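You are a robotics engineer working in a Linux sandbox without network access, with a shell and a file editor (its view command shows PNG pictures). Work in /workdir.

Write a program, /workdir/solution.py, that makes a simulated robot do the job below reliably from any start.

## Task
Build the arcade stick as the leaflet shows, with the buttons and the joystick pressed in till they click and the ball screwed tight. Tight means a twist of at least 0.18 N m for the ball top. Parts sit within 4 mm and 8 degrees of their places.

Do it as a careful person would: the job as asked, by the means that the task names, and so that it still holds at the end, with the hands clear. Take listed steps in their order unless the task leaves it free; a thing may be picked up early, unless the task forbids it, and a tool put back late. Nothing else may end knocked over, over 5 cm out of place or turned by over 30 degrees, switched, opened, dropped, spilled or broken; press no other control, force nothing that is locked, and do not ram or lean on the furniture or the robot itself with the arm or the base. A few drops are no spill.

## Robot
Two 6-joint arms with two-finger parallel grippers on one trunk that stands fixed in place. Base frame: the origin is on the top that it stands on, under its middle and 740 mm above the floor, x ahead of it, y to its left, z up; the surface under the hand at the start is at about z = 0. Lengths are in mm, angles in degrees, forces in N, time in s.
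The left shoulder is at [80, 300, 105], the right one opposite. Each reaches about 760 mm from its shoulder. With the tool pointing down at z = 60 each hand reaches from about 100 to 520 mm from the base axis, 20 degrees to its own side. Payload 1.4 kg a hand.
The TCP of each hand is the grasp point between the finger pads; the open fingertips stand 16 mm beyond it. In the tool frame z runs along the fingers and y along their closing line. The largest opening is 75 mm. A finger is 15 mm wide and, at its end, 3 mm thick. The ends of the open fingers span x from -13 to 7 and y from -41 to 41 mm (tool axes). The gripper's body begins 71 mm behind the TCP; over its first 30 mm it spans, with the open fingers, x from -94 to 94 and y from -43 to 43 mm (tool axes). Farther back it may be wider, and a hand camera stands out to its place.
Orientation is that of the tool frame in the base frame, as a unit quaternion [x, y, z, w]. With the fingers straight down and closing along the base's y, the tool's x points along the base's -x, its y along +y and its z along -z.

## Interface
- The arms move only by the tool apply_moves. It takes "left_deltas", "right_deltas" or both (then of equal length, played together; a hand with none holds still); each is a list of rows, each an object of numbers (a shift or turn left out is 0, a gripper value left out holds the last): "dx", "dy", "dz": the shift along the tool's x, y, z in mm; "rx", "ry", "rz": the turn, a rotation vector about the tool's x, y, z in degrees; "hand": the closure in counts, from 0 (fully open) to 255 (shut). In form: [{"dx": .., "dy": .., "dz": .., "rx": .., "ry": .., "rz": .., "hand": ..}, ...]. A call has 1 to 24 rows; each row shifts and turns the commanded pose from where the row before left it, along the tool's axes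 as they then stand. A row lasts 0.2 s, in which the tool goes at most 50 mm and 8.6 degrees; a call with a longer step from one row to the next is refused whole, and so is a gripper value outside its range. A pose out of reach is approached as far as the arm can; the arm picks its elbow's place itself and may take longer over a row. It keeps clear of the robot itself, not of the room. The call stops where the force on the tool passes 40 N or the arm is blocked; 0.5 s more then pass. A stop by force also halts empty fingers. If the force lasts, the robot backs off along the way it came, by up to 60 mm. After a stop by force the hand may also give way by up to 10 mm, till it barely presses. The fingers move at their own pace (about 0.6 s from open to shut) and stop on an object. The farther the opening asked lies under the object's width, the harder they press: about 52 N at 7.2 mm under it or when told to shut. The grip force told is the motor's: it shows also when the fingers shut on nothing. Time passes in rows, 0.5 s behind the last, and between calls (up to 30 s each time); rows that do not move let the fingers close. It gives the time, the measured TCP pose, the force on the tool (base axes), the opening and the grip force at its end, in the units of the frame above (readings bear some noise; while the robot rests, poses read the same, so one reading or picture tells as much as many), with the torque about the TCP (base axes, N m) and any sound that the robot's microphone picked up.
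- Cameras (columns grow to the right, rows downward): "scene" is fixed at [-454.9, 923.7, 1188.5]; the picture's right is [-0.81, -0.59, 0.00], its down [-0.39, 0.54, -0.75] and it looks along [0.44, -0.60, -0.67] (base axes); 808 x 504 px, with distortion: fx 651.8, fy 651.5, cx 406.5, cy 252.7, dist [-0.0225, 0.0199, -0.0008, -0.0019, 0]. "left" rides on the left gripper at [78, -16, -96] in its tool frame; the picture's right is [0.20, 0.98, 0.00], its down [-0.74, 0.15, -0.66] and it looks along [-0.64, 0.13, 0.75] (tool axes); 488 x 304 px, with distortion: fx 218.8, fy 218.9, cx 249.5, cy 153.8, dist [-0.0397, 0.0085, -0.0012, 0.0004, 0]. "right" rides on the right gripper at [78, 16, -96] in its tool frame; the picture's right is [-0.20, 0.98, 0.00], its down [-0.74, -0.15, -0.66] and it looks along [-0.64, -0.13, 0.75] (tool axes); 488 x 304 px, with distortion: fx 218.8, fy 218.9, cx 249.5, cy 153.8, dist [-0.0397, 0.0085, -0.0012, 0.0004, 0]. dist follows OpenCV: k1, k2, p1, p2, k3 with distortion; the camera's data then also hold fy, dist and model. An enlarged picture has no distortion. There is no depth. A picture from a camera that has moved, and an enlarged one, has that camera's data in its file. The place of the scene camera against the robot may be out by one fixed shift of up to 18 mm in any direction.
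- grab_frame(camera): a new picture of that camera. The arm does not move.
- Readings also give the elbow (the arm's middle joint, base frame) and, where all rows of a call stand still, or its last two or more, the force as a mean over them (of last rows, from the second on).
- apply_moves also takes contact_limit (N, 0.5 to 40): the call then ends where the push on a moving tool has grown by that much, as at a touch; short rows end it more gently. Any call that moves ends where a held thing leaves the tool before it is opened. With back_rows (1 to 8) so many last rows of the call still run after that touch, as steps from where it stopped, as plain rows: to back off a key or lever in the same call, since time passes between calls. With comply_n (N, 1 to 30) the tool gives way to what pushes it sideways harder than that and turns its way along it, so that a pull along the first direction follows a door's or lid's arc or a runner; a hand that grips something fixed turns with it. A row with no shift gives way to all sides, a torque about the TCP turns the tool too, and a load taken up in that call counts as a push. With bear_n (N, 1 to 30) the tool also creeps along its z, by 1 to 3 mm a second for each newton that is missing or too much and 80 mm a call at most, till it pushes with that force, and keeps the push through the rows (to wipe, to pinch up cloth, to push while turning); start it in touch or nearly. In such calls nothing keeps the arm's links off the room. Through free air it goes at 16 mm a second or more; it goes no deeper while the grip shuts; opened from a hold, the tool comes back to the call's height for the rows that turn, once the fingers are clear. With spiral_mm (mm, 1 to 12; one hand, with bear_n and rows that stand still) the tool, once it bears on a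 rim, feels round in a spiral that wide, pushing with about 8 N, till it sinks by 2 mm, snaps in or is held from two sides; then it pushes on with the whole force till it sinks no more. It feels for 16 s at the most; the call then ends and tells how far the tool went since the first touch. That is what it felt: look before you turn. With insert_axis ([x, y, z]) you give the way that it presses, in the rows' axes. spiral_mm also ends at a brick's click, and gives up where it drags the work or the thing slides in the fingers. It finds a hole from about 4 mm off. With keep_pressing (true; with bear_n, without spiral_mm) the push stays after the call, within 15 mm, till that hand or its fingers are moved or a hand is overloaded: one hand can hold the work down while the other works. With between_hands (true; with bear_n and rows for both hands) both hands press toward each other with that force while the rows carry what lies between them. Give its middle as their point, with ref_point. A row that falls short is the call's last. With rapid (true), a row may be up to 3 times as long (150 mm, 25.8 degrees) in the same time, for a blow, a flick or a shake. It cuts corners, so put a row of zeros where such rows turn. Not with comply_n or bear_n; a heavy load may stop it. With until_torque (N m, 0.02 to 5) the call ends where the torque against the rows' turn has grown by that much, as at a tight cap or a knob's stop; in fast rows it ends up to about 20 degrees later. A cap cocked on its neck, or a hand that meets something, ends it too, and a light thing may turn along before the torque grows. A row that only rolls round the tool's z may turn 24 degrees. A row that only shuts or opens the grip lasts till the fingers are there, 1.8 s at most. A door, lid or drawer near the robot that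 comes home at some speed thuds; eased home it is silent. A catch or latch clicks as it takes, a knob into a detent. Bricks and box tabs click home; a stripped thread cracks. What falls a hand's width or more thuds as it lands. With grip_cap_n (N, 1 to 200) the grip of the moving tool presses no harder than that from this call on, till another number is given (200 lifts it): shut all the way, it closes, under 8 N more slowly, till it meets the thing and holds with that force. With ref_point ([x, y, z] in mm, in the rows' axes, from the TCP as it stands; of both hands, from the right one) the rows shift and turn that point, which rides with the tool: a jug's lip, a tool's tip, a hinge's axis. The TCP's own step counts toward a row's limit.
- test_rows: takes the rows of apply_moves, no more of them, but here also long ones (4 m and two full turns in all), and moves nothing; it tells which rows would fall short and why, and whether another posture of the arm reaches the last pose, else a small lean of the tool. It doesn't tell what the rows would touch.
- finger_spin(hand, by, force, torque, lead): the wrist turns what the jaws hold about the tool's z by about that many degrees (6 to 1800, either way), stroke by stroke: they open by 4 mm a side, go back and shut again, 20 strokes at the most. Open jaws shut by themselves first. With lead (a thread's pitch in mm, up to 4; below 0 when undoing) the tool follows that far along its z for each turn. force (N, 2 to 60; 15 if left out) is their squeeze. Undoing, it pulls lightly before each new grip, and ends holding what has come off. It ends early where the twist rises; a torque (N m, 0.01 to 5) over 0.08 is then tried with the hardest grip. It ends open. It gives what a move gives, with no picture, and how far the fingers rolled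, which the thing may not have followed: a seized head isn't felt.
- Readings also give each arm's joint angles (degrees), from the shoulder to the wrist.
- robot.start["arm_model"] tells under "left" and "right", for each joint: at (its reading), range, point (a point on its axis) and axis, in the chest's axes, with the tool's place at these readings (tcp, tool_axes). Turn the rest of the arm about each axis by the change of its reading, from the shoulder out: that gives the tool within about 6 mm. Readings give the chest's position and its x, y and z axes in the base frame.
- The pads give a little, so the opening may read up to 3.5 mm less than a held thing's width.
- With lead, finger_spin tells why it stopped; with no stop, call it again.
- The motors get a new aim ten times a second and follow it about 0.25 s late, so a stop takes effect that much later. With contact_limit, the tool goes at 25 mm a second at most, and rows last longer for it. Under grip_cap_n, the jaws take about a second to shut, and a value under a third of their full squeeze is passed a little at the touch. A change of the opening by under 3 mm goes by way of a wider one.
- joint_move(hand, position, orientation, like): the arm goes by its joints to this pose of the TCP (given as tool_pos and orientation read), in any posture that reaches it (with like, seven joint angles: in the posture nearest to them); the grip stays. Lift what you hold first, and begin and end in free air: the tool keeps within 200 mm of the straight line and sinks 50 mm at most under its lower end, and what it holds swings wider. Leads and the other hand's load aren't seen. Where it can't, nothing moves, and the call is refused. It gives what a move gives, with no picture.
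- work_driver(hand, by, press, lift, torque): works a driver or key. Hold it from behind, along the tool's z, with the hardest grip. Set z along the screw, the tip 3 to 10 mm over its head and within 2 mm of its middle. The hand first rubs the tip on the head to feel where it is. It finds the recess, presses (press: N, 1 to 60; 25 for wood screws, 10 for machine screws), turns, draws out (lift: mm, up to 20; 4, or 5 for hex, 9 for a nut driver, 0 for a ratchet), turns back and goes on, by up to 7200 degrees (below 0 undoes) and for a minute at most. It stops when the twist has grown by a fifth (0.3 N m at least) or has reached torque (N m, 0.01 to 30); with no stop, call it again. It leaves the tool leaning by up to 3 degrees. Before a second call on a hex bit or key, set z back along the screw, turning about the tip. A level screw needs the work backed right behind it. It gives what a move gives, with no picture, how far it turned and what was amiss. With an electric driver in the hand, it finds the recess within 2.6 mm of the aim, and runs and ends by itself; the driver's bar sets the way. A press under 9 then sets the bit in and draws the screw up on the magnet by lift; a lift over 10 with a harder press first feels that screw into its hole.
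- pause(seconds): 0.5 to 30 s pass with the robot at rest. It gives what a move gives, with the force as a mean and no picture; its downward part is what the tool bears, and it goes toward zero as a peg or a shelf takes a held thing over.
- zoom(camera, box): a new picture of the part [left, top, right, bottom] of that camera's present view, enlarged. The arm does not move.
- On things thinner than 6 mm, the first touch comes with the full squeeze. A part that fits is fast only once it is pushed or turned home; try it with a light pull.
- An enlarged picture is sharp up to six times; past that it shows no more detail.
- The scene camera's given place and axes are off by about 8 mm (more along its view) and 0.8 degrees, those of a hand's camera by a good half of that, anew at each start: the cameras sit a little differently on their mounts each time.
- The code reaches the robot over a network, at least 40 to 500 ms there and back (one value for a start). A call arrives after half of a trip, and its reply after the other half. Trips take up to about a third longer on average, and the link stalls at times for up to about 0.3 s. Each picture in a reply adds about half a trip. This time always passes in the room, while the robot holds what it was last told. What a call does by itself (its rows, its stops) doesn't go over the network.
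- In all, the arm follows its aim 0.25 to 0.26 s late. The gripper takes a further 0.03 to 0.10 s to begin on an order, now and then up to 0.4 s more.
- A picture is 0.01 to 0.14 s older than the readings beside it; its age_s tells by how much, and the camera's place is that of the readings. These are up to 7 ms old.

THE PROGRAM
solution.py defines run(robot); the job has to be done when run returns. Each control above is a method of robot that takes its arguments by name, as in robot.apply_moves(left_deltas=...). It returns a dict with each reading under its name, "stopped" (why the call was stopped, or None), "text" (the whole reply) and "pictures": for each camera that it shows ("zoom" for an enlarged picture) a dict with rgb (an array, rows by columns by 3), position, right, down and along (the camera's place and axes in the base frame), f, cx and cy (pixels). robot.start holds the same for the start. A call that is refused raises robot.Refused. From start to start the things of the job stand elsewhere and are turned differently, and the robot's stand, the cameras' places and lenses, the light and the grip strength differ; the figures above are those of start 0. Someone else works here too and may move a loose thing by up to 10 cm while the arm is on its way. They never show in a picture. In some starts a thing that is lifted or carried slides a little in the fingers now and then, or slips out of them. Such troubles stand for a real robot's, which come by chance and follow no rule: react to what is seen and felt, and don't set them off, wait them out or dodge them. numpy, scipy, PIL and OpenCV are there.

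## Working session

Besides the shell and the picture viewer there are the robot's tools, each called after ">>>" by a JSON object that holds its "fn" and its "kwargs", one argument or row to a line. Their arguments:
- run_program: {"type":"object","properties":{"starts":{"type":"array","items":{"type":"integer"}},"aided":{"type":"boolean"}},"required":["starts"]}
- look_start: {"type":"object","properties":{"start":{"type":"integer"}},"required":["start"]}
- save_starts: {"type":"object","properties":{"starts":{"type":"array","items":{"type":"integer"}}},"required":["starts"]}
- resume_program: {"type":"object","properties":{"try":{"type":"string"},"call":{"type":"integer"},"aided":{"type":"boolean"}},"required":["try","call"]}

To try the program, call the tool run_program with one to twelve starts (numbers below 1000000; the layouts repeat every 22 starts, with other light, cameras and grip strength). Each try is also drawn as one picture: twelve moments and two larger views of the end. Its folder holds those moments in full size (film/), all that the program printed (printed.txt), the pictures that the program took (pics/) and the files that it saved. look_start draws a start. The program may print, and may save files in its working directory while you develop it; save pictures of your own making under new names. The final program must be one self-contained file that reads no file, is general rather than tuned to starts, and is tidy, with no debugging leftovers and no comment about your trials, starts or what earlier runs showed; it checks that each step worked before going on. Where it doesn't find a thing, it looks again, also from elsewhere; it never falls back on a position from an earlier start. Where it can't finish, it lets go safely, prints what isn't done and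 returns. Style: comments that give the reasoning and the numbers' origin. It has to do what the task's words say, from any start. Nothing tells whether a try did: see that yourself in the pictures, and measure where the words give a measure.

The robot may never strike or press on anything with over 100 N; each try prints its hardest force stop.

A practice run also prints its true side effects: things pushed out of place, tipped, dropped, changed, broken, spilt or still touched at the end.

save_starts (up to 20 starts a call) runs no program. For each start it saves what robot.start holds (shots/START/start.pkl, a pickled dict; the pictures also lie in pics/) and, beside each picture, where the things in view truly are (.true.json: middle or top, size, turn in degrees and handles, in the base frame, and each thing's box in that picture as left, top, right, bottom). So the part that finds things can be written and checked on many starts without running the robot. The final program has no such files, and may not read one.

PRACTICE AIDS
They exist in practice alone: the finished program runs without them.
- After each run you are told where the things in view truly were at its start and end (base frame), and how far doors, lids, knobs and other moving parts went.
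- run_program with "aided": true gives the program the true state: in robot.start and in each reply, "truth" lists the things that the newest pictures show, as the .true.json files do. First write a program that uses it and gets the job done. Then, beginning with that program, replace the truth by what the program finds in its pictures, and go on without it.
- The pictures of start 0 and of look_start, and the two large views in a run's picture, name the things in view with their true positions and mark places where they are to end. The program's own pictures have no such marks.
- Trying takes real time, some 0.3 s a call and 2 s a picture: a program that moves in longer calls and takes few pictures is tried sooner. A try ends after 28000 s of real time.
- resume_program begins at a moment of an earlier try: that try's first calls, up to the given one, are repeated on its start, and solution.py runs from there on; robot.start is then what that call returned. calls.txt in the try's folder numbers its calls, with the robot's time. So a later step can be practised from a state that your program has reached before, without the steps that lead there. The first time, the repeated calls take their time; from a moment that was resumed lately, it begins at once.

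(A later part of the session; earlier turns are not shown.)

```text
truly, at the end (base frame, mm): arcade stick case middle [345.0, 23.0, 26.0], turned -91.0 degrees; dust washer middle [447.0, 206.0, 15.0], turned -79.0 degrees; shaft sleeve middle [217.0, 305.0, 16.0], turned 28.0 degrees; joystick unit middle [482.0, 98.0, 37.0], turned 171.0 degrees; ball top middle [121.0, 115.0, 16.0], turned -174.0 degrees; red arcade button middle [146.0, -195.0, 15.0], turned 40.0 degrees; yellow arcade button middle [210.0, -147.0, 15.0], turned -50.0 degrees; green arcade button middle [411.0, -276.0, 15.0], turned 156.0 degrees; blue arcade button middle [487.0, 22.0, 15.0], turned 164.0 degrees; green arcade button middle [377.0, -350.0, 15.0], turned 3.0 degrees; blue arcade button middle [487.0, -212.0, 15.0], turned -148.0 degrees; red arcade button middle [319.0, -286.0, 15.0], turned -112.0 degrees; yellow arcade button middle [301.0, -179.0, 15.0], turned -166.0 degrees; small orange button middle [405.0, -5.0, 45.0], turned -75.0 degrees; small purple button middle [407.0, -46.0, 91.0], turned 140.0 degrees; sound card middle [237.0, 416.0, 38.0], turned -90.0 degrees
  92.3 [36] misfits [0.4 0.4 0.7 0.3 0.9 0.4 0.6 0.5 0.6 0.7 0.2 0.4 0.5] 13 [np.float64(0.863849765258216), np.float64(0.864321608040201)]
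  92.3 [36] --- orange button left 3.4 True [180.8 229.2  15. ] pitch 0
 105.9 [43] seen [-1.   0.8  0. ] 2.1
 116.2 [47] gripped [ 0.9 -1.   1.  -0.7 -0.8 -0.5] 0.0 F [ 0.7 -0.4 -0.3]
The orange button: the fingers closed to 0.0 mm.
 116.2 [47] SETBACK
 119.0 [48] --- orange button left 3.4 True [179.7 230.   15. ] pitch 0
dev: gone orange button [179.7 230.   15. ] 0.0
The orange button: it is not where it was.
 120.9 [52] SETBACK
 125.7 [53] --- orange button left 3.3 True [248.7 272.9  15. ] pitch 0
 129.4 [56] seen [-1.4  0.8  0. ] 2.1
 135.3 [58] gripped [-0.4 -0.7  0.5 -0.2  0.1  0.1] 25.7 F [0.  0.7 3.9]
 142.4 [61] held 0.93 n 26 [-0.5 -0.2 -0.6 -0.6  1.1 -0. ]
 142.4 [61] case [ 1.   0.7  0.5 -0.   0.   0.1] F [ 2.6 -2.3  1. ]
 144.7 [63] held 0.88 n 43 [ 0.4  0.3  0.8  0.8 -0.5  0. ]
 144.7 [63] case [-0.5  0.3 -0.7  0.1 -0.1  0.1] F [0.7 0.  1. ]
 144.7 [63] seen [-2.1  1.  28.9 -0.3  1.   0.1] F [0.7 0.  1. ]
 156.1 [73] trimmed [ 0.   0.9 26.7 -0.5  0.2  0.1] F [ 2.3 -2.2  0.2]
 158.4 [75] sunk [-0.4 -0.7 16.  -1.9  0.3  0.2] F [-1.7  1.7 -0. ]
 160.9 [77] case [ 0.2  0.7 -1.   0.1 -0.3  0.2] F [-3.5  3.4 -1.5]
 160.9 [77] seated 1.00 n 63 [ 0.  -0.   0.2  1.  -0.7  0.1]
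   [79] apply_moves: heard: snap
 166.0 [79] pressed [-2.9  1.6 -0.7  0.   0.   0. ] 8 F [-0.4  1.2  5.7]
 168.8 [81] --- purple button right 3.5 True [181.5 111.5  15. ] pitch 0
 183.1 [88] seen [-0.3 -0.9  0. ] 2.1
 192.0 [92] gripped [ 0.9  1.2  1.3  0.3  0.2 -0.1] 26.1 F [-0.2 -0.8  1.9]
Traceback (most recent call last):
  File "solution.py", line 2160, in run
    real_run(robot)
    ~~~~~~~~^^^^^^^
  File "solution.py", line 2070, in run
    undone = Job(robot).build()
  File "solution.py", line 1744, in build
    self.persist(seat)
    ~~~~~~~~~~~~^^^^^^
  File "solution.py", line 1760, in persist
    self.insert(seat)
    ~~~~~~~~~~~^^^^^^
  File "solution.py", line 1901, in insert
    self.see_load(view, 4)
    ~~~~~~~~~~~~~^^^^^^^^^
  File "solution.py", line 1850, in see_load
    found = sight_load(view, kind, held, off)
  File "solution.py", line 986, in sight_load
    slid = block((-5, 0, 5), (0,), (-3, 3, 9), (0,), np.array([-15, 0, 15]) * DEGREE, (0,))
TypeError: block() takes 3 positional arguments but 6 were given
cpu 20

start 47: the program ran to its end; ended at 307 s after 176 calls; force stops 0; side effects: none; picture: runs/022_start47/film.png
truly, at the start (base frame, mm): arcade stick case middle [349.0, -82.0, 26.0], turned 178.0 degrees; dust washer middle [332.0, 93.0, 15.0], turned -95.0 degrees; shaft sleeve middle [303.0, 169.0, 16.0], turned 73.0 degrees; joystick unit middle [192.0, 202.0, 37.0], turned 4.0 degrees; ball top middle [396.0, 102.0, 16.0], turned -68.0 degrees; yellow arcade button middle [222.0, 89.0, 15.0], turned 7.0 degrees; green arcade button middle [536.0, -329.0, 15.0], turned -18.0 degrees; blue arcade button middle [385.0, -392.0, 15.0], turned -173.0 degrees; green arcade button middle [147.0, -116.0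, 15.0], turned 84.0 degrees; blue arcade button middle [376.0, -265.0, 15.0], turned -5.0 degrees; red arcade button middle [138.0, -229.0, 15.0], turned -17.0 degrees; yellow arcade button middle [211.0, -220.0, 15.0], turned -127.0 degrees; small orange button middle [402.0, 224.0, 15.0], turned -129.0 degrees; small purple button middle [295.0, 231.0, 15.0], turned 46.0 degrees; boot stick middle [367.0, 319.0, 29.0], turned -90.0 degrees; memory module middle [367.0, 355.0, 28.0], turned -90.0 degrees
truly, at the end (base frame, mm): arcade stick case middle [349.0, -82.0, 26.0], turned 178.0 degrees; dust washer middle [332.0, 93.0, 15.0], turned -95.0 degrees; shaft sleeve middle [303.0, 169.0, 16.0], turned 73.0 degrees; joystick unit middle [192.0, 202.0, 37.0], turned 4.0 degrees; ball top middle [396.0, 102.0, 16.0], turned -68.0 degrees; red arcade button middle [296.0, -278.0, 15.0], turned -160.0 degrees; yellow arcade button middle [222.0, 89.0, 15.0], turned 7.0 degrees; green arcade button middle [536.0, -329.0, 15.0], turned -18.0 degrees; blue arcade button middle [385.0, -392.0, 15.0], turned -173.0 degrees; blue arcade button middle [376.0, -265.0, 15.0], turned -5.0 degrees; red arcade button middle [138.0, -229.0, 15.0], turned -17.0 degrees; yellow arcade button middle [211.0, -220.0, 15.0], turned -127.0 degrees; small orange button middle [320.0, -141.0, 45.0], turned -175.0 degrees; small purple button middle [278.0, -140.0, 45.0], turned -14.0 degrees; sound card middle [237.0, 366.0, 38.0], turned -90.0 degrees; network card middle [277.0, 366.0, 38.0], turned -90.0 degrees
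 250.1 [131] SETBACK
 253.7 [133] --- red button right 3.6 True [ 136.  -227.5   15. ] pitch 0
 255.5 [136] seen [-0.  -0.3  0. ] 2.1
   [137] apply_moves: right hand out of reach, approached as far as the arm can: row 3 (row 3: the arm would meet the robot's body; short by 13.0 mm and 2.0 degrees)
The red button: joint_move was refused: it found no way there; nothing moved.
 258.0 [138] SETBACK
 261.7 [140] --- red button right 3.6 True [ 135.9 -227.8   15. ] pitch 0
 263.4 [143] seen [ 0.   0.6 -0. ] 2.1
   [144] apply_moves: right hand out of reach, approached as far as the arm can: row 3 (row 3: the arm would meet the robot's body; short by 6.0 mm and 0.0 degrees)
The red button: joint_move was refused: it found no way there; nothing moved.
 266.0 [145] SETBACK
 269.7 [147] --- red button right 3.6 True [ 135.9 -227.2   15. ] pitch 0
 271.5 [150] seen [ 0.3 -0.1  0. ] 2.1
   [151] apply_moves: right hand out of reach, approached as far as the arm can: row 3 (row 3: the arm would meet the robot's body; short by 9.0 mm and 0.0 degrees)
The red button: joint_move was refused: it found no way there; nothing moved.
 274.1 [152] SETBACK
 277.8 [154] --- red button right 3.6 True [ 136.3 -227.3   15. ] pitch 0
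 279.6 [157] seen [-0.  -0.2  0. ] 2.1
   [158] apply_moves: right hand out of reach, approached as far as the arm can: row 3 (row 3: the arm would meet the robot's body; short by 10.0 mm and 0.0 degrees)
The red button: joint_move was refused: it found no way there; nothing moved.
 282.2 [159] SETBACK
 286.1 [161] --- red button right 3.6 True [ 136.2 -227.5   15. ] pitch 0
 287.9 [164] seen [-0.4  0.1  0. ] 2.1
   [165] apply_moves: right hand out of reach, approached as far as the arm can: row 3 (row 3: the arm would meet the robot's body; short by 7.0 mm and 0.0 degrees)
The red button: joint_move was refused: it found no way there; nothing moved.
 290.5 [166] SETBACK
 294.4 [168] --- red button right 3.6 True [ 135.8 -227.4   15. ] pitch 0
 296.2 [171] seen [ 0. -0.  0.] 2.1
   [172] apply_moves: right hand out of reach, approached as far as the arm can: row 3 (row 3: the arm would meet the robot's body; short by 9.0 mm and 0.0 degrees)
The red button: joint_move was refused: it found no way there; nothing moved.
 298.8 [173] SETBACK
Giving up: the red button could not be fitted.
Not done: red button, yellow button, green button, blue button, green button, blue button, red button, yellow button, joystick, dust washer, shaft sleeve, ball top
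cpu 46

start 48: the program ran to its end; ended at 303 s after 175 calls; force stops 0; side effects: stick button2 is still touched; picture: runs/022_start48/film.png
truly, at the start (base frame, mm): arcade stick case middle [218.0, -34.0, 26.0], turned -177.0 degrees; dust washer middle [338.0, 152.0, 15.0], turned -88.0 degrees; shaft sleeve middle [90.0, 167.0, 16.0], turned 161.0 degrees; joystick unit middle [222.0, 141.0, 37.0], turned -30.0 degrees; ball top middle [309.0, 208.0, 16.0], turned 89.0 degrees; red arcade button middle [450.0, -188.0, 15.0], turned 3.0 degrees; yellow arcade button middle [194.0, -353.0, 15.0], turned 78.0 degrees; green arcade button middle [413.0, -303.0, 15.0], turned -9.0 degrees; blue arcade button middle [484.0, -43.0, 15.0], turned -65.0 degrees; green arcade button middle [165.0, -199.0, 15.0], turned -87.0 degrees; blue arcade button middle [191.0, -271.0, 15.0], turned -58.0 degrees; red arcade button middle [255.0, -229.0, 15.0], turned -108.0 degrees; yellow arcade button middle [581.0, -355.0, 15.0], turned -123.0 degrees; small orange button middle [483.0, 14.0, 15.0], turned -77.0 degrees; small purple button middle [439.0, 157.0, 15.0], turned -143.0 degrees; boot stick middle [367.0, 319.0, 29.0], turned -90.0 degrees
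truly, at the end (base frame, mm): arcade stick case middle [218.0, -34.0, 26.0], turned -177.0 degrees; dust washer middle [338.0, 152.0, 15.0], turned -88.0 degrees; shaft sleeve middle [90.0, 167.0, 16.0], turned 161.0 degrees; joystick unit middle [222.0, 141.0, 37.0], turned -30.0 degrees; ball top middle [309.0, 208.0, 16.0], turned 89.0 degrees; red arcade button middle [450.0, -188.0, 15.0], turned 3.0 degrees; yellow arcade button middle [192.0, -43.0, 45.0], turned 111.0 degrees; green arcade button middle [150.0, -46.0, 74.0], turned 53.0 degrees; blue arcade button middle [484.0, -43.0, 15.0], turned -65.0 degrees; green arcade button middle [165.0, -199.0, 15.0], turned -87.0 degrees; blue arcade button middle [191.0, -271.0, 15.0], turned -58.0 degrees; red arcade button middle [233.0, -29.0, 45.0], turned -60.0 degrees; yellow arcade button middle [581.0, -355.0, 15.0], turned -123.0 degrees; small orange button middle [195.0, -95.0, 45.0], turned -134.0 degrees; small purple button middle [153.0, -98.0, 45.0], turned -64.0 degrees; sound card middle [237.0, 366.0, 38.0], turned -90.0 degrees
ated 1.00 n 74 [ 0.4  0.1 -0.1 -2.3  0.1  0.1]
   [131] apply_moves: heard: snap
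 235.4 [131] pressed [0.1 0.  0.8 0.  0.  0. ] 8 F [-0.2 -2.1  7.4]
 238.1 [133] --- yellow button right 2.9 True [ 197.4 -359.4   15. ] pitch 0
 242.3 [138] seen [-0.9  4.7  0. ] 2.1
   [139] apply_moves: right hand out of reach, approached as far as the arm can: row 6 (row 6: the arm would meet the robot's body; short by 11.0 mm and 0.0 degrees)
The yellow button: joint_move was refused: it found no way there; nothing moved.
 246.8 [140] SETBACK
 250.8 [142] --- yellow button right 3.0 True [ 196.6 -354.7   15. ] pitch 0
 253.2 [145] seen [0.5 0.1 0. ] 2.1
 258.9 [147] gripped [-0.7 -0.3 -0.5  0.1  0.3 -0.1] 32.1 F [0.7 1.5 5.6]
 263.6 [149] held 0.97 n 37 [ 0.4  0.7  0.2 -0.1  0.2 -0. ]
 263.6 [149] case [ 0.5  0.5  1.1  0.1 -0.3  0. ] F [0.3 0.7 1.3]
 265.7 [151] held 0.87 n 52 [-0.2 -0.   0.4  0.3  0.3  0. ]
 265.7 [151] case [ 0.2  0.6  0.3 -0.1 -0.1 -0. ] F [ 0.3 -0.9  2. ]
 265.7 [151] seen [ 1.1 -1.8 29.   0.1 -0.2 -0.2] F [ 0.3 -0.9  2. ]
 272.7 [157] trimmed [ 1.   0.9 25.5  0.6  0.5 -0.1] F [0.8 0.1 0.1]
 274.9 [159] sunk [-1.2 -0.8 10.9 -0.9  3.1 -0.2] F [-0.2 -1.   0.1]
 277.4 [161] case [ 0.1 -0.9  0.1 -0.3  0.1 -0.1] F [-0.9 -0.5 -1.5]
 277.4 [161] seated 1.00 n 75 [ 0.3  0.   0.2 -2.   0.1 -0. ]
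   [163] apply_moves: heard: snap
 282.1 [163] pressed [-0.8 -0.2  1.1  0.   0.   0. ] 8 F [ 0.2 -0.4  6.2]
 284.9 [165] --- green button right 2.8 True [ 416.9 -303.3   15. ] pitch 0
 288.9 [169] seen [-1.1  1.1  0. ] 2.1
 295.5 [171] gripped [ 0.2  0.8 -0.2  0.3 -0.1  0.2] 31.8 F [-0.6 -0.4  2.4]
 300.1 [173] held 0.78 n 28 [ 0.8  0.9 -0.8  0.2 -0.3 -0. ]
 300.1 [173] case [ 0.4  0.  -0.2 -0.2 -0.1 -0. ] F [0.5 0.7 1.4]
Traceback (most recent call last):
  File "solution.py", line 2160, in run
    real_run(robot)
    ~~~~~~~~^^^^^^^
  File "solution.py", line 2070, in run
    undone = Job(robot).build()
  File "solution.py", line 1744, in build
    self.persist(seat)
    ~~~~~~~~~~~~^^^^^^
  File "solution.py", line 1760, in persist
    self.insert(seat)
    ~~~~~~~~~~~^^^^^^
  File "solution.py", line 1912, in insert
    self.see_load(view, 2)
    ~~~~~~~~~~~~~^^^^^^^^^
  File "solution.py", line 1850, in see_load
    found = sight_load(view, kind, held, off)
  File "solution.py", line 986, in sight_load
    slid = block((-5, 0, 5), (0,), (-3, 3, 9), (0,), np.array([-15, 0, 15]) * DEGREE, (0,))
TypeError: block() takes 3 positional arguments but 6 were given
cpu 23

start 49: the program ran to its end; ended at 468 s after 307 calls; force stops 0; side effects: stick button4 is still touched; picture: runs/022_start49/film.png
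truly, at the start (base frame, mm): arcade stick case middle [322.0, -38.0, 26.0], turned -84.0 degrees; dust washer middle [376.0, 183.0, 15.0], turned -81.0 degrees; shaft sleeve middle [455.0, -62.0, 16.0], turned 1.0 degrees; joystick unit middle [220.0, 252.0, 37.0], turned -140.0 degrees; ball top middle [239.0, 165.0, 16.0], turned 102.0 degrees; red arcade button middle [376.0, -352.0, 15.0], turned -45.0 degrees; yellow arcade button middle [466.0, -155.0, 15.0], turned -46.0 degrees; green arcade button middle [277.0, -348.0, 15.0], turned -149.0 degrees; blue arcade button middle [439.0, -227.0, 15.0], turned -87.0 degrees; green arcade button middle [464.0, -331.0, 15.0], turned 50.0 degrees; blue arcade button middle [122.0, -7.0, 15.0], turned 50.0 degrees; red arcade button middle [173.0, -206.0, 15.0], turned -31.0 degrees; yellow arcade button middle [333.0, -231.0, 15.0], turned 41.0 degrees; small orange button middle [475.0, 121.0, 15.0], turned -164.0 degrees; small purple button middle [435.0, 202.0, 15.0], turned 2.0 degrees; boot stick middle [367.0, 319.0, 29.0], turned -90.0 degrees
truly, at the end (base frame, mm): arcade stick case middle [322.0, -38.0, 26.0], turned -84.0 degrees; dust washer middle [376.0, 183.0, 15.0], turned -81.0 degrees; shaft sleeve middle [455.0, -62.0, 16.0], turned 1.0 degrees; joystick unit middle [220.0, 252.0, 37.0], turned -140.0 degrees; ball top middle [239.0, 165.0, 16.0], turned 102.0 degrees; red arcade button middle [317.0, -24.0, 45.0], turned -68.0 degrees; yellow arcade button middle [466.0, -155.0, 15.0], turned -46.0 degrees; green arcade button middle [338.0, -106.0, 45.0], turned -113.0 degrees; blue arcade button middle [439.0, -227.0, 15.0], turned -87.0 degrees; green arcade button middle [274.0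, -29.0, 88.0], turned 102.0 degrees; blue arcade button middle [330.0, -149.0, 45.0], turned -5.0 degrees; red arcade button middle [173.0, -206.0, 15.0], turned -31.0 degrees; yellow arcade button middle [333.0, -64.0, 45.0], turned 78.0 degrees; small orange button middle [385.0, -59.0, 45.0], turned 156.0 degrees; small purple button middle [389.0, -100.0, 45.0], turned 158.0 degrees; sound card middle [237.0, 366.0, 38.0], turned -90.0 degrees
1.3  1.4 -1.8 -0. ]
 395.4 [256] case [-0.4 -0.2  0.3  0.   0.   0. ] F [ 3.2  0.7 -0.2]
 397.6 [258] held 0.92 n 56 [-0.4 -0.4  0.7 -0.6  1.7 -0. ]
 397.6 [258] case [ 0.6 -0.4 -0.3  0.  -0.1 -0.1] F [-0.3  0.4  1.1]
 397.6 [258] seen [-1.   0.3 25.9  0.4  2.1  0. ] F [-0.3  0.4  1.1]
 400.0 [260] trimmed [ 0.5  0.3 25.8  0.4  1.7  0. ] F [-0.6 -0.1 -0.1]
 402.1 [262] sunk [-1.2  0.2 10.7  0.4  4.2 -0. ] F [-0.4  0.1  0.2]
 404.6 [264] case [-0.6 -0.7  0.  -0.2 -0.1 -0.1] F [ 0.6  0.8 -1.8]
 404.6 [264] seated 1.00 n 74 [ 0.8  0.1 -0.8 -1.2  0.3  0.1]
   [266] apply_moves: heard: snap
 409.1 [266] pressed [1.2 0.8 1.  0.  0.  0. ] 8 F [-1.9 -0.4  8.1]
 411.7 [268] --- blue button right 2.8 True [125.6  -5.1  15. ] pitch 0
 415.2 [272] seen [-0.3 -2.2 -0. ] 2.1
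 423.6 [276] gripped [ 0.1  0.1  0.2 -0.1  0.1  0. ] 32.2 F [-0.2 -1.   1.7]
 427.4 [278] held 0.97 n 37 [ 3.   1.  -2.1  0.8 -2.2 -0. ]
 427.4 [278] case [ 0.3 -0.2 -0.3  0.  -0.1 -0.1] F [0.2 1.1 1.2]
 429.4 [280] held 0.91 n 61 [-0.3 -0.1  0.3 -1.   2.3  0. ]
 429.4 [280] case [ 0.6  0.2  0.2 -0.  -0.2 -0.2] F [-0.3 -0.6  0.8]
 429.4 [280] seen [-1.2 -0.3 25.5 -2.7  0.7  0.1] F [-0.3 -0.6  0.8]
 433.9 [284] trimmed [-0.3  0.5 25.1 -2.5  0.6  0.1] F [0.6 0.8 0.3]
 436.0 [286] sunk [-0.2 -1.6  9.  -5.4  0.8  0. ] F [-0.3 -0.3  0.5]
 438.5 [288] case [-1.2 -0.   0.3 -0.3 -0.3  0.1] F [-0.1 -0.5 -0.9]
 438.5 [288] seated 1.00 n 75 [ 0.4 -0.2 -1.  -0.8  0.5 -0.2]
   [290] apply_moves: heard: snap
 443.0 [290] pressed [-0.3  0.2  0.9  0.   0.   0. ] 8 F [0.6 0.2 8.4]
 445.6 [292] --- green button right 4.9 True [ 473.6 -325.3   15. ] pitch 6
 448.9 [295] seen [-2.2  0.4  0. ] 2.1
 462.9 [305] gripped [-0.  -0.7  1.1 -0.1 -0.1 -0.2] 32.2 F [ 2.4 -0.5 -0.1]
Traceback (most recent call last):
  File "solution.py", line 2160, in run
    real_run(robot)
    ~~~~~~~~^^^^^^^
  File "solution.py", line 2070, in run
    undone = Job(robot).build()
  File "solution.py", line 1744, in build
    self.persist(seat)
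    ~~~~~~~~~~~~^^^^^^
  File "solution.py", line 1760, in persist
    self.insert(seat)
    ~~~~~~~~~~~^^^^^^
  File "solution.py", line 1901, in insert
    self.see_load(view, 4)
    ~~~~~~~~~~~~~^^^^^^^^^
  File "solution.py", line 1850, in see_load
    found = sight_load(view, kind, held, off)
  File "solution.py", line 986, in sight_load
    slid = block((-5, 0, 5), (0,), (-3, 3, 9), (0,), np.array([-15, 0, 15]) * DEGREE, (0,))
TypeError: block() takes 3 positional arguments but 6 were given
cpu 28

start 50: the program ran to its end; ended at 323 s after 192 calls; force stops 0; side effects: none; picture: runs/022_start50/film.png
truly, at the start (base frame, mm): arcade stick case middle [311.0, -255.0, 26.0], turned -96.0 degrees; dust washer middle [275.0, -17.0, 15.0], turned -96.0 degrees; shaft sleeve middle [121.0, -227.0, 16.0], turned 91.0 degrees; joystick unit middle [137.0, -86.0, 37.0], turned 2.0 degrees; ball top middle [501.0, 61.0, 16.0], turned -107.0 degrees; red arcade button middle [481.0, -287.0, 15.0], turned -45.0 degrees; yellow arcade button middle [171.0, -440.0, 15.0], turned 53.0 degrees; green arcade button middle [356.0, -532.0, 15.0], turned -110.0 degrees; blue arcade button middle [162.0, -300.0, 15.0], turned 89.0 degrees; green arcade button middle [316.0, -601.0, 15.0], turned 111.0 degrees; blue arcade button middle [456.0, -467.0, 15.0], turned -136.0 degrees; red arcade button middle [456.0, -395.0, 15.0], turned -112.0 degrees; yellow arcade button middle [151.0, -570.0, 15.0], turned 162.0 degrees; small orange button middle [455.0, -175.0, 15.0], turned -58.0 degrees; small purple button middle [360.0, 56.0, 15.0], turned -61.0 degrees; memory module middle [367.0, 195.0, 28.0], turned -90.0 degrees
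truly, at the end (base frame, mm): arcade stick case middle [311.0, -255.0, 26.0], turned -96.0 degrees; dust washer middle [275.0, -17.0, 15.0], turned -96.0 degrees; shaft sleeve middle [121.0, -227.0, 16.0], turned 91.0 degrees; joystick unit middle [137.0, -86.0, 37.0], turned 2.0 degrees; ball top middle [501.0, 61.0, 16.0], turned -107.0 degrees; red arcade button middle [481.0, -287.0, 15.0], turned -45.0 degrees; yellow arcade button middle [317.0, -283.0, 45.0], turned 123.0 degrees; green arcade button middle [312.0, -324.0, 45.0], turned -130.0 degrees; blue arcade button middle [162.0, -300.0, 15.0], turned 89.0 degrees; green arcade button middle [316.0, -601.0, 15.0], turned 111.0 degrees; blue arcade button middle [456.0, -467.0, 15.0], turned -136.0 degrees; red arcade button middle [309.0, -240.0, 45.0], turned -103.0 degrees; yellow arcade button middle [151.0, -570.0, 15.0], turned 162.0 degrees; small orange button middle [368.0, -288.0, 45.0], turned -81.0 degrees; small purple button middle [364.0, -330.0, 45.0], turned -5.0 degrees; mainboard test rig middle [330.0, 370.0, 26.0], turned -90.0 degrees
86.7 [161] held 1.00 n 37 [ 0.9 -0.8 -0.8 -0.2 -0.2  0. ]
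 286.7 [161] case [ 0.2  0.3  0.2  0.1 -0.1 -0. ] F [ 0.7 -0.8  1.3]
 288.9 [163] held 1.00 n 65 [-0.2  0.2  0.4  0.3  1.   0. ]
 288.9 [163] case [ 1.  -0.5 -0.1  0.1 -0.2 -0.3] F [-0.1  0.1  2.1]
 288.9 [163] seen [-0.1 -0.2 26.1 -0.1  1.1  0. ] F [-0.1  0.1  2.1]
 291.6 [165] trimmed [ 1.1  0.4 26.1 -0.   0.8  0.1] F [ 0.3  0.  -0.1]
 293.9 [167] sunk [-1.7 -0.  11.  -0.7  4.3  0.1] F [-0.8  0.1 -0. ]
 296.7 [169] case [-0.1 -0.1 -0.3 -0.1 -0.2 -0.1] F [ 0.3 -0.4 -1.6]
 296.7 [169] seated 1.00 n 76 [ 0.4 -0.4 -0.2  0.5  0.4 -0. ]
   [171] apply_moves: heard: snap
 301.6 [171] pressed [-0.4 -0.8  1.6  0.   0.   0. ] 8 F [-0.5 -0.1  6.2]
 304.4 [173] --- blue button right 3.3 True [ 166.4 -300.    15. ] pitch 0
 309.4 [176] seen [0.7 0.7 0. ] 2.2
   [177] apply_moves: right hand out of reach, approached as far as the arm can: row 2 (row 2: the arm would meet the robot's body; short by 9.0 mm and 0.0 degrees)
The blue button: joint_move was refused: it found no way there; nothing moved.
 312.1 [178] SETBACK
 315.9 [180] --- blue button right 3.4 True [ 167.1 -299.2   15. ] pitch 0
   [181] apply_moves: right hand out of reach, approached as far as the arm can: row 1 (row 1: the arm would meet the robot's body; short by 4.0 mm and 1.0 degrees)
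 317.6 [183] seen [-1.4 -0.7 -0. ] 2.2
   [184] apply_moves: right hand out of reach, approached as far as the arm can: row 4 (row 4: the arm would meet the robot's body; short by 9.0 mm and 0.0 degrees)
The blue button: joint_move was refused: it found no way there; nothing moved.
 320.6 [185] SETBACK
The blue button: joint_move was refused: it found no way there; nothing moved.
 320.6 [186] SETBACK
The blue button: joint_move was refused: it found no way there; nothing moved.
 320.6 [187] SETBACK
The blue button: joint_move was refused: it found no way there; nothing moved.
 320.6 [188] SETBACK
The blue button: joint_move was refused: it found no way there; nothing moved.
 320.6 [189] SETBACK
The blue button: joint_move was refused: it found no way there; nothing moved.
 320.6 [190] SETBACK
The blue button: joint_move was refused: it found no way there; nothing moved.
 320.6 [191] SETBACK
Giving up: the blue button could not be fitted.
The hands could not be taken away: joint_move was refused: it found no way there; nothing moved.
Not done: blue button, green button, blue button, red button, yellow button, joystick, dust washer, shaft sleeve, ball top
cpu 28

start 51: the program ran to its end; ended at 347 s after 198 calls; force stops 0; side effects: stick button2 is still touched; picture: runs/022_start51/film.png
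truly, at the start (base frame, mm): arcade stick case middle [328.0, -21.0, 26.0], turned -90.0 degrees; dust washer middle [315.0, 174.0, 15.0], turned -84.0 degrees; shaft sleeve middle [497.0, 129.0, 16.0], turned -50.0 degrees; joystick unit middle [81.0, 96.0, 37.0], turned 33.0 degrees; ball top middle [113.0, 2.0, 16.0], turned 121.0 degrees; red arcade button middle [356.0, -218.0, 15.0], turned -154.0 degrees; yellow arcade button middle [168.0, -208.0, 15.0], turned 46.0 degrees; green arcade button middle [496.0, -163.0, 15.0], turned 5.0 degrees; blue arcade button middle [430.0, -278.0, 15.0], turned -37.0 degrees; green arcade button middle [339.0, -318.0, 15.0], turned -12.0 degrees; blue arcade button middle [164.0, -87.0, 15.0], turned -26.0 degrees; red arcade button middle [396.0, -338.0, 15.0], turned -14.0 degrees; yellow arcade button middle [470.0, 40.0, 15.0], turned -70.0 degrees; small orange button middle [367.0, 221.0, 15.0], turned 178.0 degrees; boot stick middle [367.0, 319.0, 29.0], turned -90.0 degrees; memory module middle [367.0, 355.0, 28.0], turned -90.0 degrees
truly, at the end (base frame, mm): arcade stick case middle [328.0, -21.0, 26.0], turned -90.0 degrees; dust washer middle [315.0, 174.0, 15.0], turned -84.0 degrees; shaft sleeve middle [497.0, 129.0, 16.0], turned -50.0 degrees; joystick unit middle [81.0, 96.0, 37.0], turned 33.0 degrees; ball top middle [113.0, 2.0, 16.0], turned 121.0 degrees; red arcade button middle [324.0, -6.0, 45.0], turned -4.0 degrees; yellow arcade button middle [336.0, -48.0, 45.0], turned -57.0 degrees; green arcade button middle [281.0, -6.0, 87.0], turned 51.0 degrees; green arcade button middle [337.0, -90.0, 45.0], turned 34.0 degrees; blue arcade button middle [325.0, -132.0, 45.0], turned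 -85.0 degrees; yellow arcade button middle [470.0, 40.0, 15.0], turned -70.0 degrees; small orange button middle [388.0, -48.0, 45.0], turned -107.0 degrees; small purple button middle [389.0, -90.0, 45.0], turned -57.0 degrees; sound card middle [237.0, 366.0, 38.0], turned -90.0 degrees; network card middle [277.0, 366.0, 38.0], turned -90.0 degrees; card holder middle [337.0, 365.0, 8.0], turned -90.0 degrees
  0.   0. ] F [1.3 1.2 0.5]
 276.0 [151] held 0.95 n 55 [-0.3 -0.1  0.2 -0.7  1.7  0. ]
 276.0 [151] case [ 0.1 -0.2  0.3  0.2 -0.1  0. ] F [2.1 2.3 1.5]
 276.0 [151] seen [ 0.9  0.1 30.5  0.7  1.5  0. ] F [2.1 2.3 1.5]
 280.7 [155] trimmed [-0.1  0.4 24.8  0.9  2.6 -0. ] F [ 1.5  1.1 -0.1]
 282.9 [157] sunk [-1.4  0.3 13.1  1.1  4.4 -0. ] F [-0.2 -0.2  0.4]
 285.4 [159] case [-0.8 -0.9 -0.4 -0.1  0.1 -0. ] F [-0.4  0.6 -2.1]
 285.4 [159] seated 1.00 n 76 [ 1.  -0.1 -0.1 -1.   0.5 -0.1]
 290.4 [161] pressed [0.7 1.5 1.9 0.  0.  0. ] 8 F [ 0.2 -0.9  3.9]
   [162] apply_moves: heard: snap
 292.0 [162] pressed [0.6 1.3 0.8 0.  0.  0. ] 11 F [-0.9  0.6  8.6]
 294.7 [164] --- blue button right 2.8 True [165.2 -88.   15. ] pitch 0
 298.3 [167] seen [-1.9 -1.1  0. ] 2.1
 304.0 [169] gripped [ 0.6  0.   0.7  0.1 -0.3 -0.1] 32.2 F [ 0.4 -0.3  2.9]
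 307.8 [171] held 1.00 n 34 [ 2.   0.3 -2.8 -1.7  0.9 -0. ]
 307.8 [171] case [-0.4 -0.6 -0.5 -0.1 -0.   0. ] F [0.  0.2 0.8]
 310.1 [173] held 0.87 n 52 [-0.7 -0.2  1.7 -0.2  1.1  0. ]
 310.1 [173] case [ 0.  -0.1  0.3  0.  -0.1  0.1] F [1.7 1.7 0.4]
 310.1 [173] seen [-0.6 -0.7 29.2 -1.1  0.4 -0. ] F [1.7 1.7 0.4]
 317.0 [179] trimmed [-0.1  0.7 26.3 -1.1  0.2 -0.1] F [-0.9 -0.5  0.3]
 319.1 [181] sunk [-0.1 -1.   9.1 -4.2  0.2 -0.1] F [-0.6 -0.4  0.1]
 321.7 [183] case [-1.1 -0.3 -0.1 -0.1  0.1  0.2] F [-0.2 -0.6 -1.5]
 321.7 [183] seated 1.00 n 76 [ 0.7  0.1 -0.4 -1.1  0.5 -0. ]
   [185] apply_moves: heard: snap
 326.6 [185] pressed [-0.5 -0.3  0.6  0.   0.   0. ] 8 F [-1.7 -1.8  7.6]
 329.2 [187] --- green button right 5.3 True [ 495.8 -162.    15. ] pitch 12
 332.2 [190] seen [-0.9 -0.4  0. ] 2.1
 342.6 [196] gripped [ 0.2  0.7  0.6  0.2  0.1 -0.1] 31.9 F [3.6 1.1 0.2]
Traceback (most recent call last):
  File "solution.py", line 2160, in run
    real_run(robot)
    ~~~~~~~~^^^^^^^
  File "solution.py", line 2070, in run
    undone = Job(robot).build()
  File "solution.py", line 1744, in build
    self.persist(seat)
    ~~~~~~~~~~~~^^^^^^
  File "solution.py", line 1760, in persist
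    self.insert(seat)
    ~~~~~~~~~~~^^^^^^
  File "solution.py", line 1901, in insert
    self.see_load(view, 4)
    ~~~~~~~~~~~~~^^^^^^^^^
  File "solution.py", line 1850, in see_load
    found = sight_load(view, kind, held, off)
  File "solution.py", line 986, in sight_load
    slid = block((-5, 0, 5), (0,), (-3, 3, 9), (0,), np.array([-15, 0, 15]) * DEGREE, (0,))
TypeError: block() takes 3 positional arguments but 6 were given
cpu 27

start 52: the program ran to its end; ended at 516 s after 299 calls; force stops 0; side effects: stick button0 is still touched; picture: runs/022_start52/film.png
truly, at the start (base frame, mm): arcade stick case middle [302.0, -241.0, 26.0], turned -108.0 degrees; dust washer middle [271.0, -21.0, 15.0], turned -106.0 degrees; shaft sleeve middle [329.0, -44.0, 16.0], turned -130.0 degrees; joystick unit middle [482.0, -147.0, 37.0], turned -167.0 degrees; ball top middle [171.0, 54.0, 16.0], turned 39.0 degrees; red arcade button middle [370.0, -615.0, 15.0], turned 106.0 degrees; yellow arcade button middle [391.0, -473.0, 15.0], turned -160.0 degrees; green arcade button middle [557.0, -538.0, 15.0], turned -58.0 degrees; blue arcade button middle [60.0, -472.0, 15.0], turned 24.0 degrees; green arcade button middle [153.0, -604.0, 15.0], turned 27.0 degrees; blue arcade button middle [473.0, -423.0, 15.0], turned -12.0 degrees; red arcade button middle [209.0, -438.0, 15.0], turned 177.0 degrees; yellow arcade button middle [382.0, -537.0, 15.0], turned -5.0 degrees; small orange button middle [449.0, -3.0, 15.0], turned 164.0 degrees; small purple button middle [379.0, 18.0, 15.0], turned 14.0 degrees; memory module middle [367.0, 195.0, 28.0], turned -90.0 degrees
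truly, at the end (base frame, mm): arcade stick case middle [302.0, -241.0, 26.0], turned -109.0 degrees; dust washer middle [271.0, -21.0, 15.0], turned -106.0 degrees; shaft sleeve middle [329.0, -44.0, 16.0], turned -130.0 degrees; joystick unit middle [482.0, -147.0, 37.0], turned -167.0 degrees; ball top middle [171.0, 54.0, 16.0], turned 39.0 degrees; red arcade button middle [247.0, -295.0, 87.0], turned -138.0 degrees; yellow arcade button middle [301.0, -269.0, 45.0], turned -74.0 degrees; green arcade button middle [261.0, -212.0, 45.0], turned -30.0 degrees; blue arcade button middle [263.0, -345.0, 45.0], turned 65.0 degrees; green arcade button middle [288.0, -309.0, 45.0], turned 129.0 degrees; blue arcade button middle [259.0, -255.0, 45.0], turned -1.0 degrees; red arcade button middle [303.0, -225.0, 45.0], turned -124.0 degrees; yellow arcade button middle [382.0, -537.0, 15.0], turned -5.0 degrees; small orange button middle [350.0, -286.0, 45.0], turned 25.0 degrees; small purple button middle [337.0, -325.0, 45.0], turned -126.0 degrees; mainboard test rig middle [330.0, 370.0, 26.0], turned -90.0 degrees
] trimmed [ 0.9 -0.7 24.9  1.3  0.8 -0.1] F [0.5 0.2 0. ]
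 417.5 [237] sunk [-1.3  1.8  9.2  4.5  3.7 -0.1] F [-1.1 -0.4 -0.3]
 420.0 [239] case [-1.6 -1.3  0.3 -0.4  0.3 -0.4] F [-0.2  1.3 -1.3]
 420.0 [239] seated 1.00 n 76 [ 0.3 -0.3 -0.5 -0.8  0.2  0.1]
   [241] apply_moves: heard: snap
 424.6 [241] pressed [0.5 0.4 1.5 0.  0.  0. ] 8 F [-1.1 -0.3  6.8]
 427.2 [243] --- blue button right 4.9 True [ 471.4 -418.4   15. ] pitch 6
 430.9 [246] seen [-0.4 -1.1 -0. ] 2.1
 441.1 [252] gripped [-0.9  1.4  0.1  0.2  0.5 -0.2] 31.5 F [ 2.  -0.9 -0.1]
 445.1 [254] held 0.89 n 31 [ 1.2 -0.1 -0.4 -0.2 -1.1 -0. ]
 445.1 [254] case [-0.2  0.1 -0.1 -0.2 -0.1 -0.1] F [-0.7 -0.4  1.2]
 447.3 [256] held 1.00 n 62 [-0.9 -0.   1.  -0.2  2.   0. ]
 447.3 [256] case [-0.4 -0.4  0.4 -0.2 -0.1 -0.1] F [0.7 0.5 1.6]
 447.3 [256] seen [-0.9 -0.1 28.4  0.   1.8  0.2] F [0.7 0.5 1.6]
 452.0 [260] trimmed [ 1.  -0.1 26.2 -0.   2.   0.2] F [-0.2  0.  -0.2]
 454.1 [262] sunk [-1.4  0.1 10.5 -0.   6.4  0.2] F [-0.7 -0.2  0.1]
 456.6 [264] case [-0.9 -0.2  0.1 -0.3  0.  -0.1] F [-1.  -0.1 -1.8]
 456.6 [264] seated 1.00 n 75 [ 0.4 -0.2 -0.2 -0.4  0.3 -0.1]
   [266] apply_moves: heard: snap
 461.3 [266] pressed [-0.6 -0.5  1.1  0.   0.   0. ] 8 F [-0.1  0.5  5.6]
 463.9 [268] --- red button right 9.0 False [ 368.4 -612.2   15. ] pitch 26
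 469.6 [271] seen [-1.  -0.1  0. ] 2.2
 485.8 [283] gripped [ 1.  -0.   0.5  0.1  0.1  0.2] 31.9 F [ 1.2 -1.1 -0.6]
 490.9 [285] held 1.00 n 35 [ 0.5 -1.1  0.1  0.5  1.1 -0.2]
 495.6 [287] put down [ 240.1 -519.8   -0.1]
 498.5 [288] --- red button right 2.8 True [ 240.1 -519.8   15. ] pitch 0
 501.2 [291] seen [-1.3  2.   0. ] 2.1
 511.1 [297] gripped [-0.4 -0.9  1.3 -0.  -0.1 -0. ] 31.9 F [-0.5  0.7  2.8]
Traceback (most recent call last):
  File "solution.py", line 2160, in run
    real_run(robot)
    ~~~~~~~~^^^^^^^
  File "solution.py", line 2070, in run
    undone = Job(robot).build()
  File "solution.py", line 1744, in build
    self.persist(seat)
    ~~~~~~~~~~~~^^^^^^
  File "solution.py", line 1760, in persist
    self.insert(seat)
    ~~~~~~~~~~~^^^^^^
  File "solution.py", line 1901, in insert
    self.see_load(view, 4)
    ~~~~~~~~~~~~~^^^^^^^^^
  File "solution.py", line 1850, in see_load
    found = sight_load(view, kind, held, off)
  File "solution.py", line 986, in sight_load
    slid = block((-5, 0, 5), (0,), (-3, 3, 9), (0,), np.array([-15, 0, 15]) * DEGREE, (0,))
TypeError: block() takes 3 positional arguments but 6 were given
cpu 49

start 53: the program ran to its end; ended at 466 s after 253 calls; force stops 0; side effects: stick button1 on the floor; stick button4 is still touched; picture: runs/022_start53/film.png
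truly, at the start (base frame, mm): arcade stick case middle [281.0, -290.0, 26.0], turned -1.0 degrees; dust washer middle [341.0, -48.0, 15.0], turned -77.0 degrees; shaft sleeve middle [243.0, -41.0, 16.0], turned 132.0 degrees; joystick unit middle [464.0, -139.0, 37.0], turned 144.0 degrees; ball top middle [254.0, -129.0, 16.0], turned 116.0 degrees; red arcade button middle [112.0, -510.0, 15.0], turned -175.0 degrees; yellow arcade button middle [177.0, -491.0, 15.0], turned -4.0 degrees; green arcade button middle [464.0, -380.0, 15.0], turned 111.0 degrees; blue arcade button middle [380.0, -425.0, 15.0], turned 47.0 degrees; green arcade button middle [577.0, -493.0, 15.0], turned 52.0 degrees; blue arcade button middle [303.0, -470.0, 15.0], turned -66.0 degrees; red arcade button middle [374.0, -496.0, 15.0], turned -28.0 degrees; yellow arcade button middle [270.0, -569.0, 15.0], turned 140.0 degrees; small orange button middle [403.0, -34.0, 15.0], turned -56.0 degrees; small purple button middle [247.0, 22.0, 15.0], turned 33.0 degrees; memory module middle [367.0, 195.0, 28.0], turned -90.0 degrees
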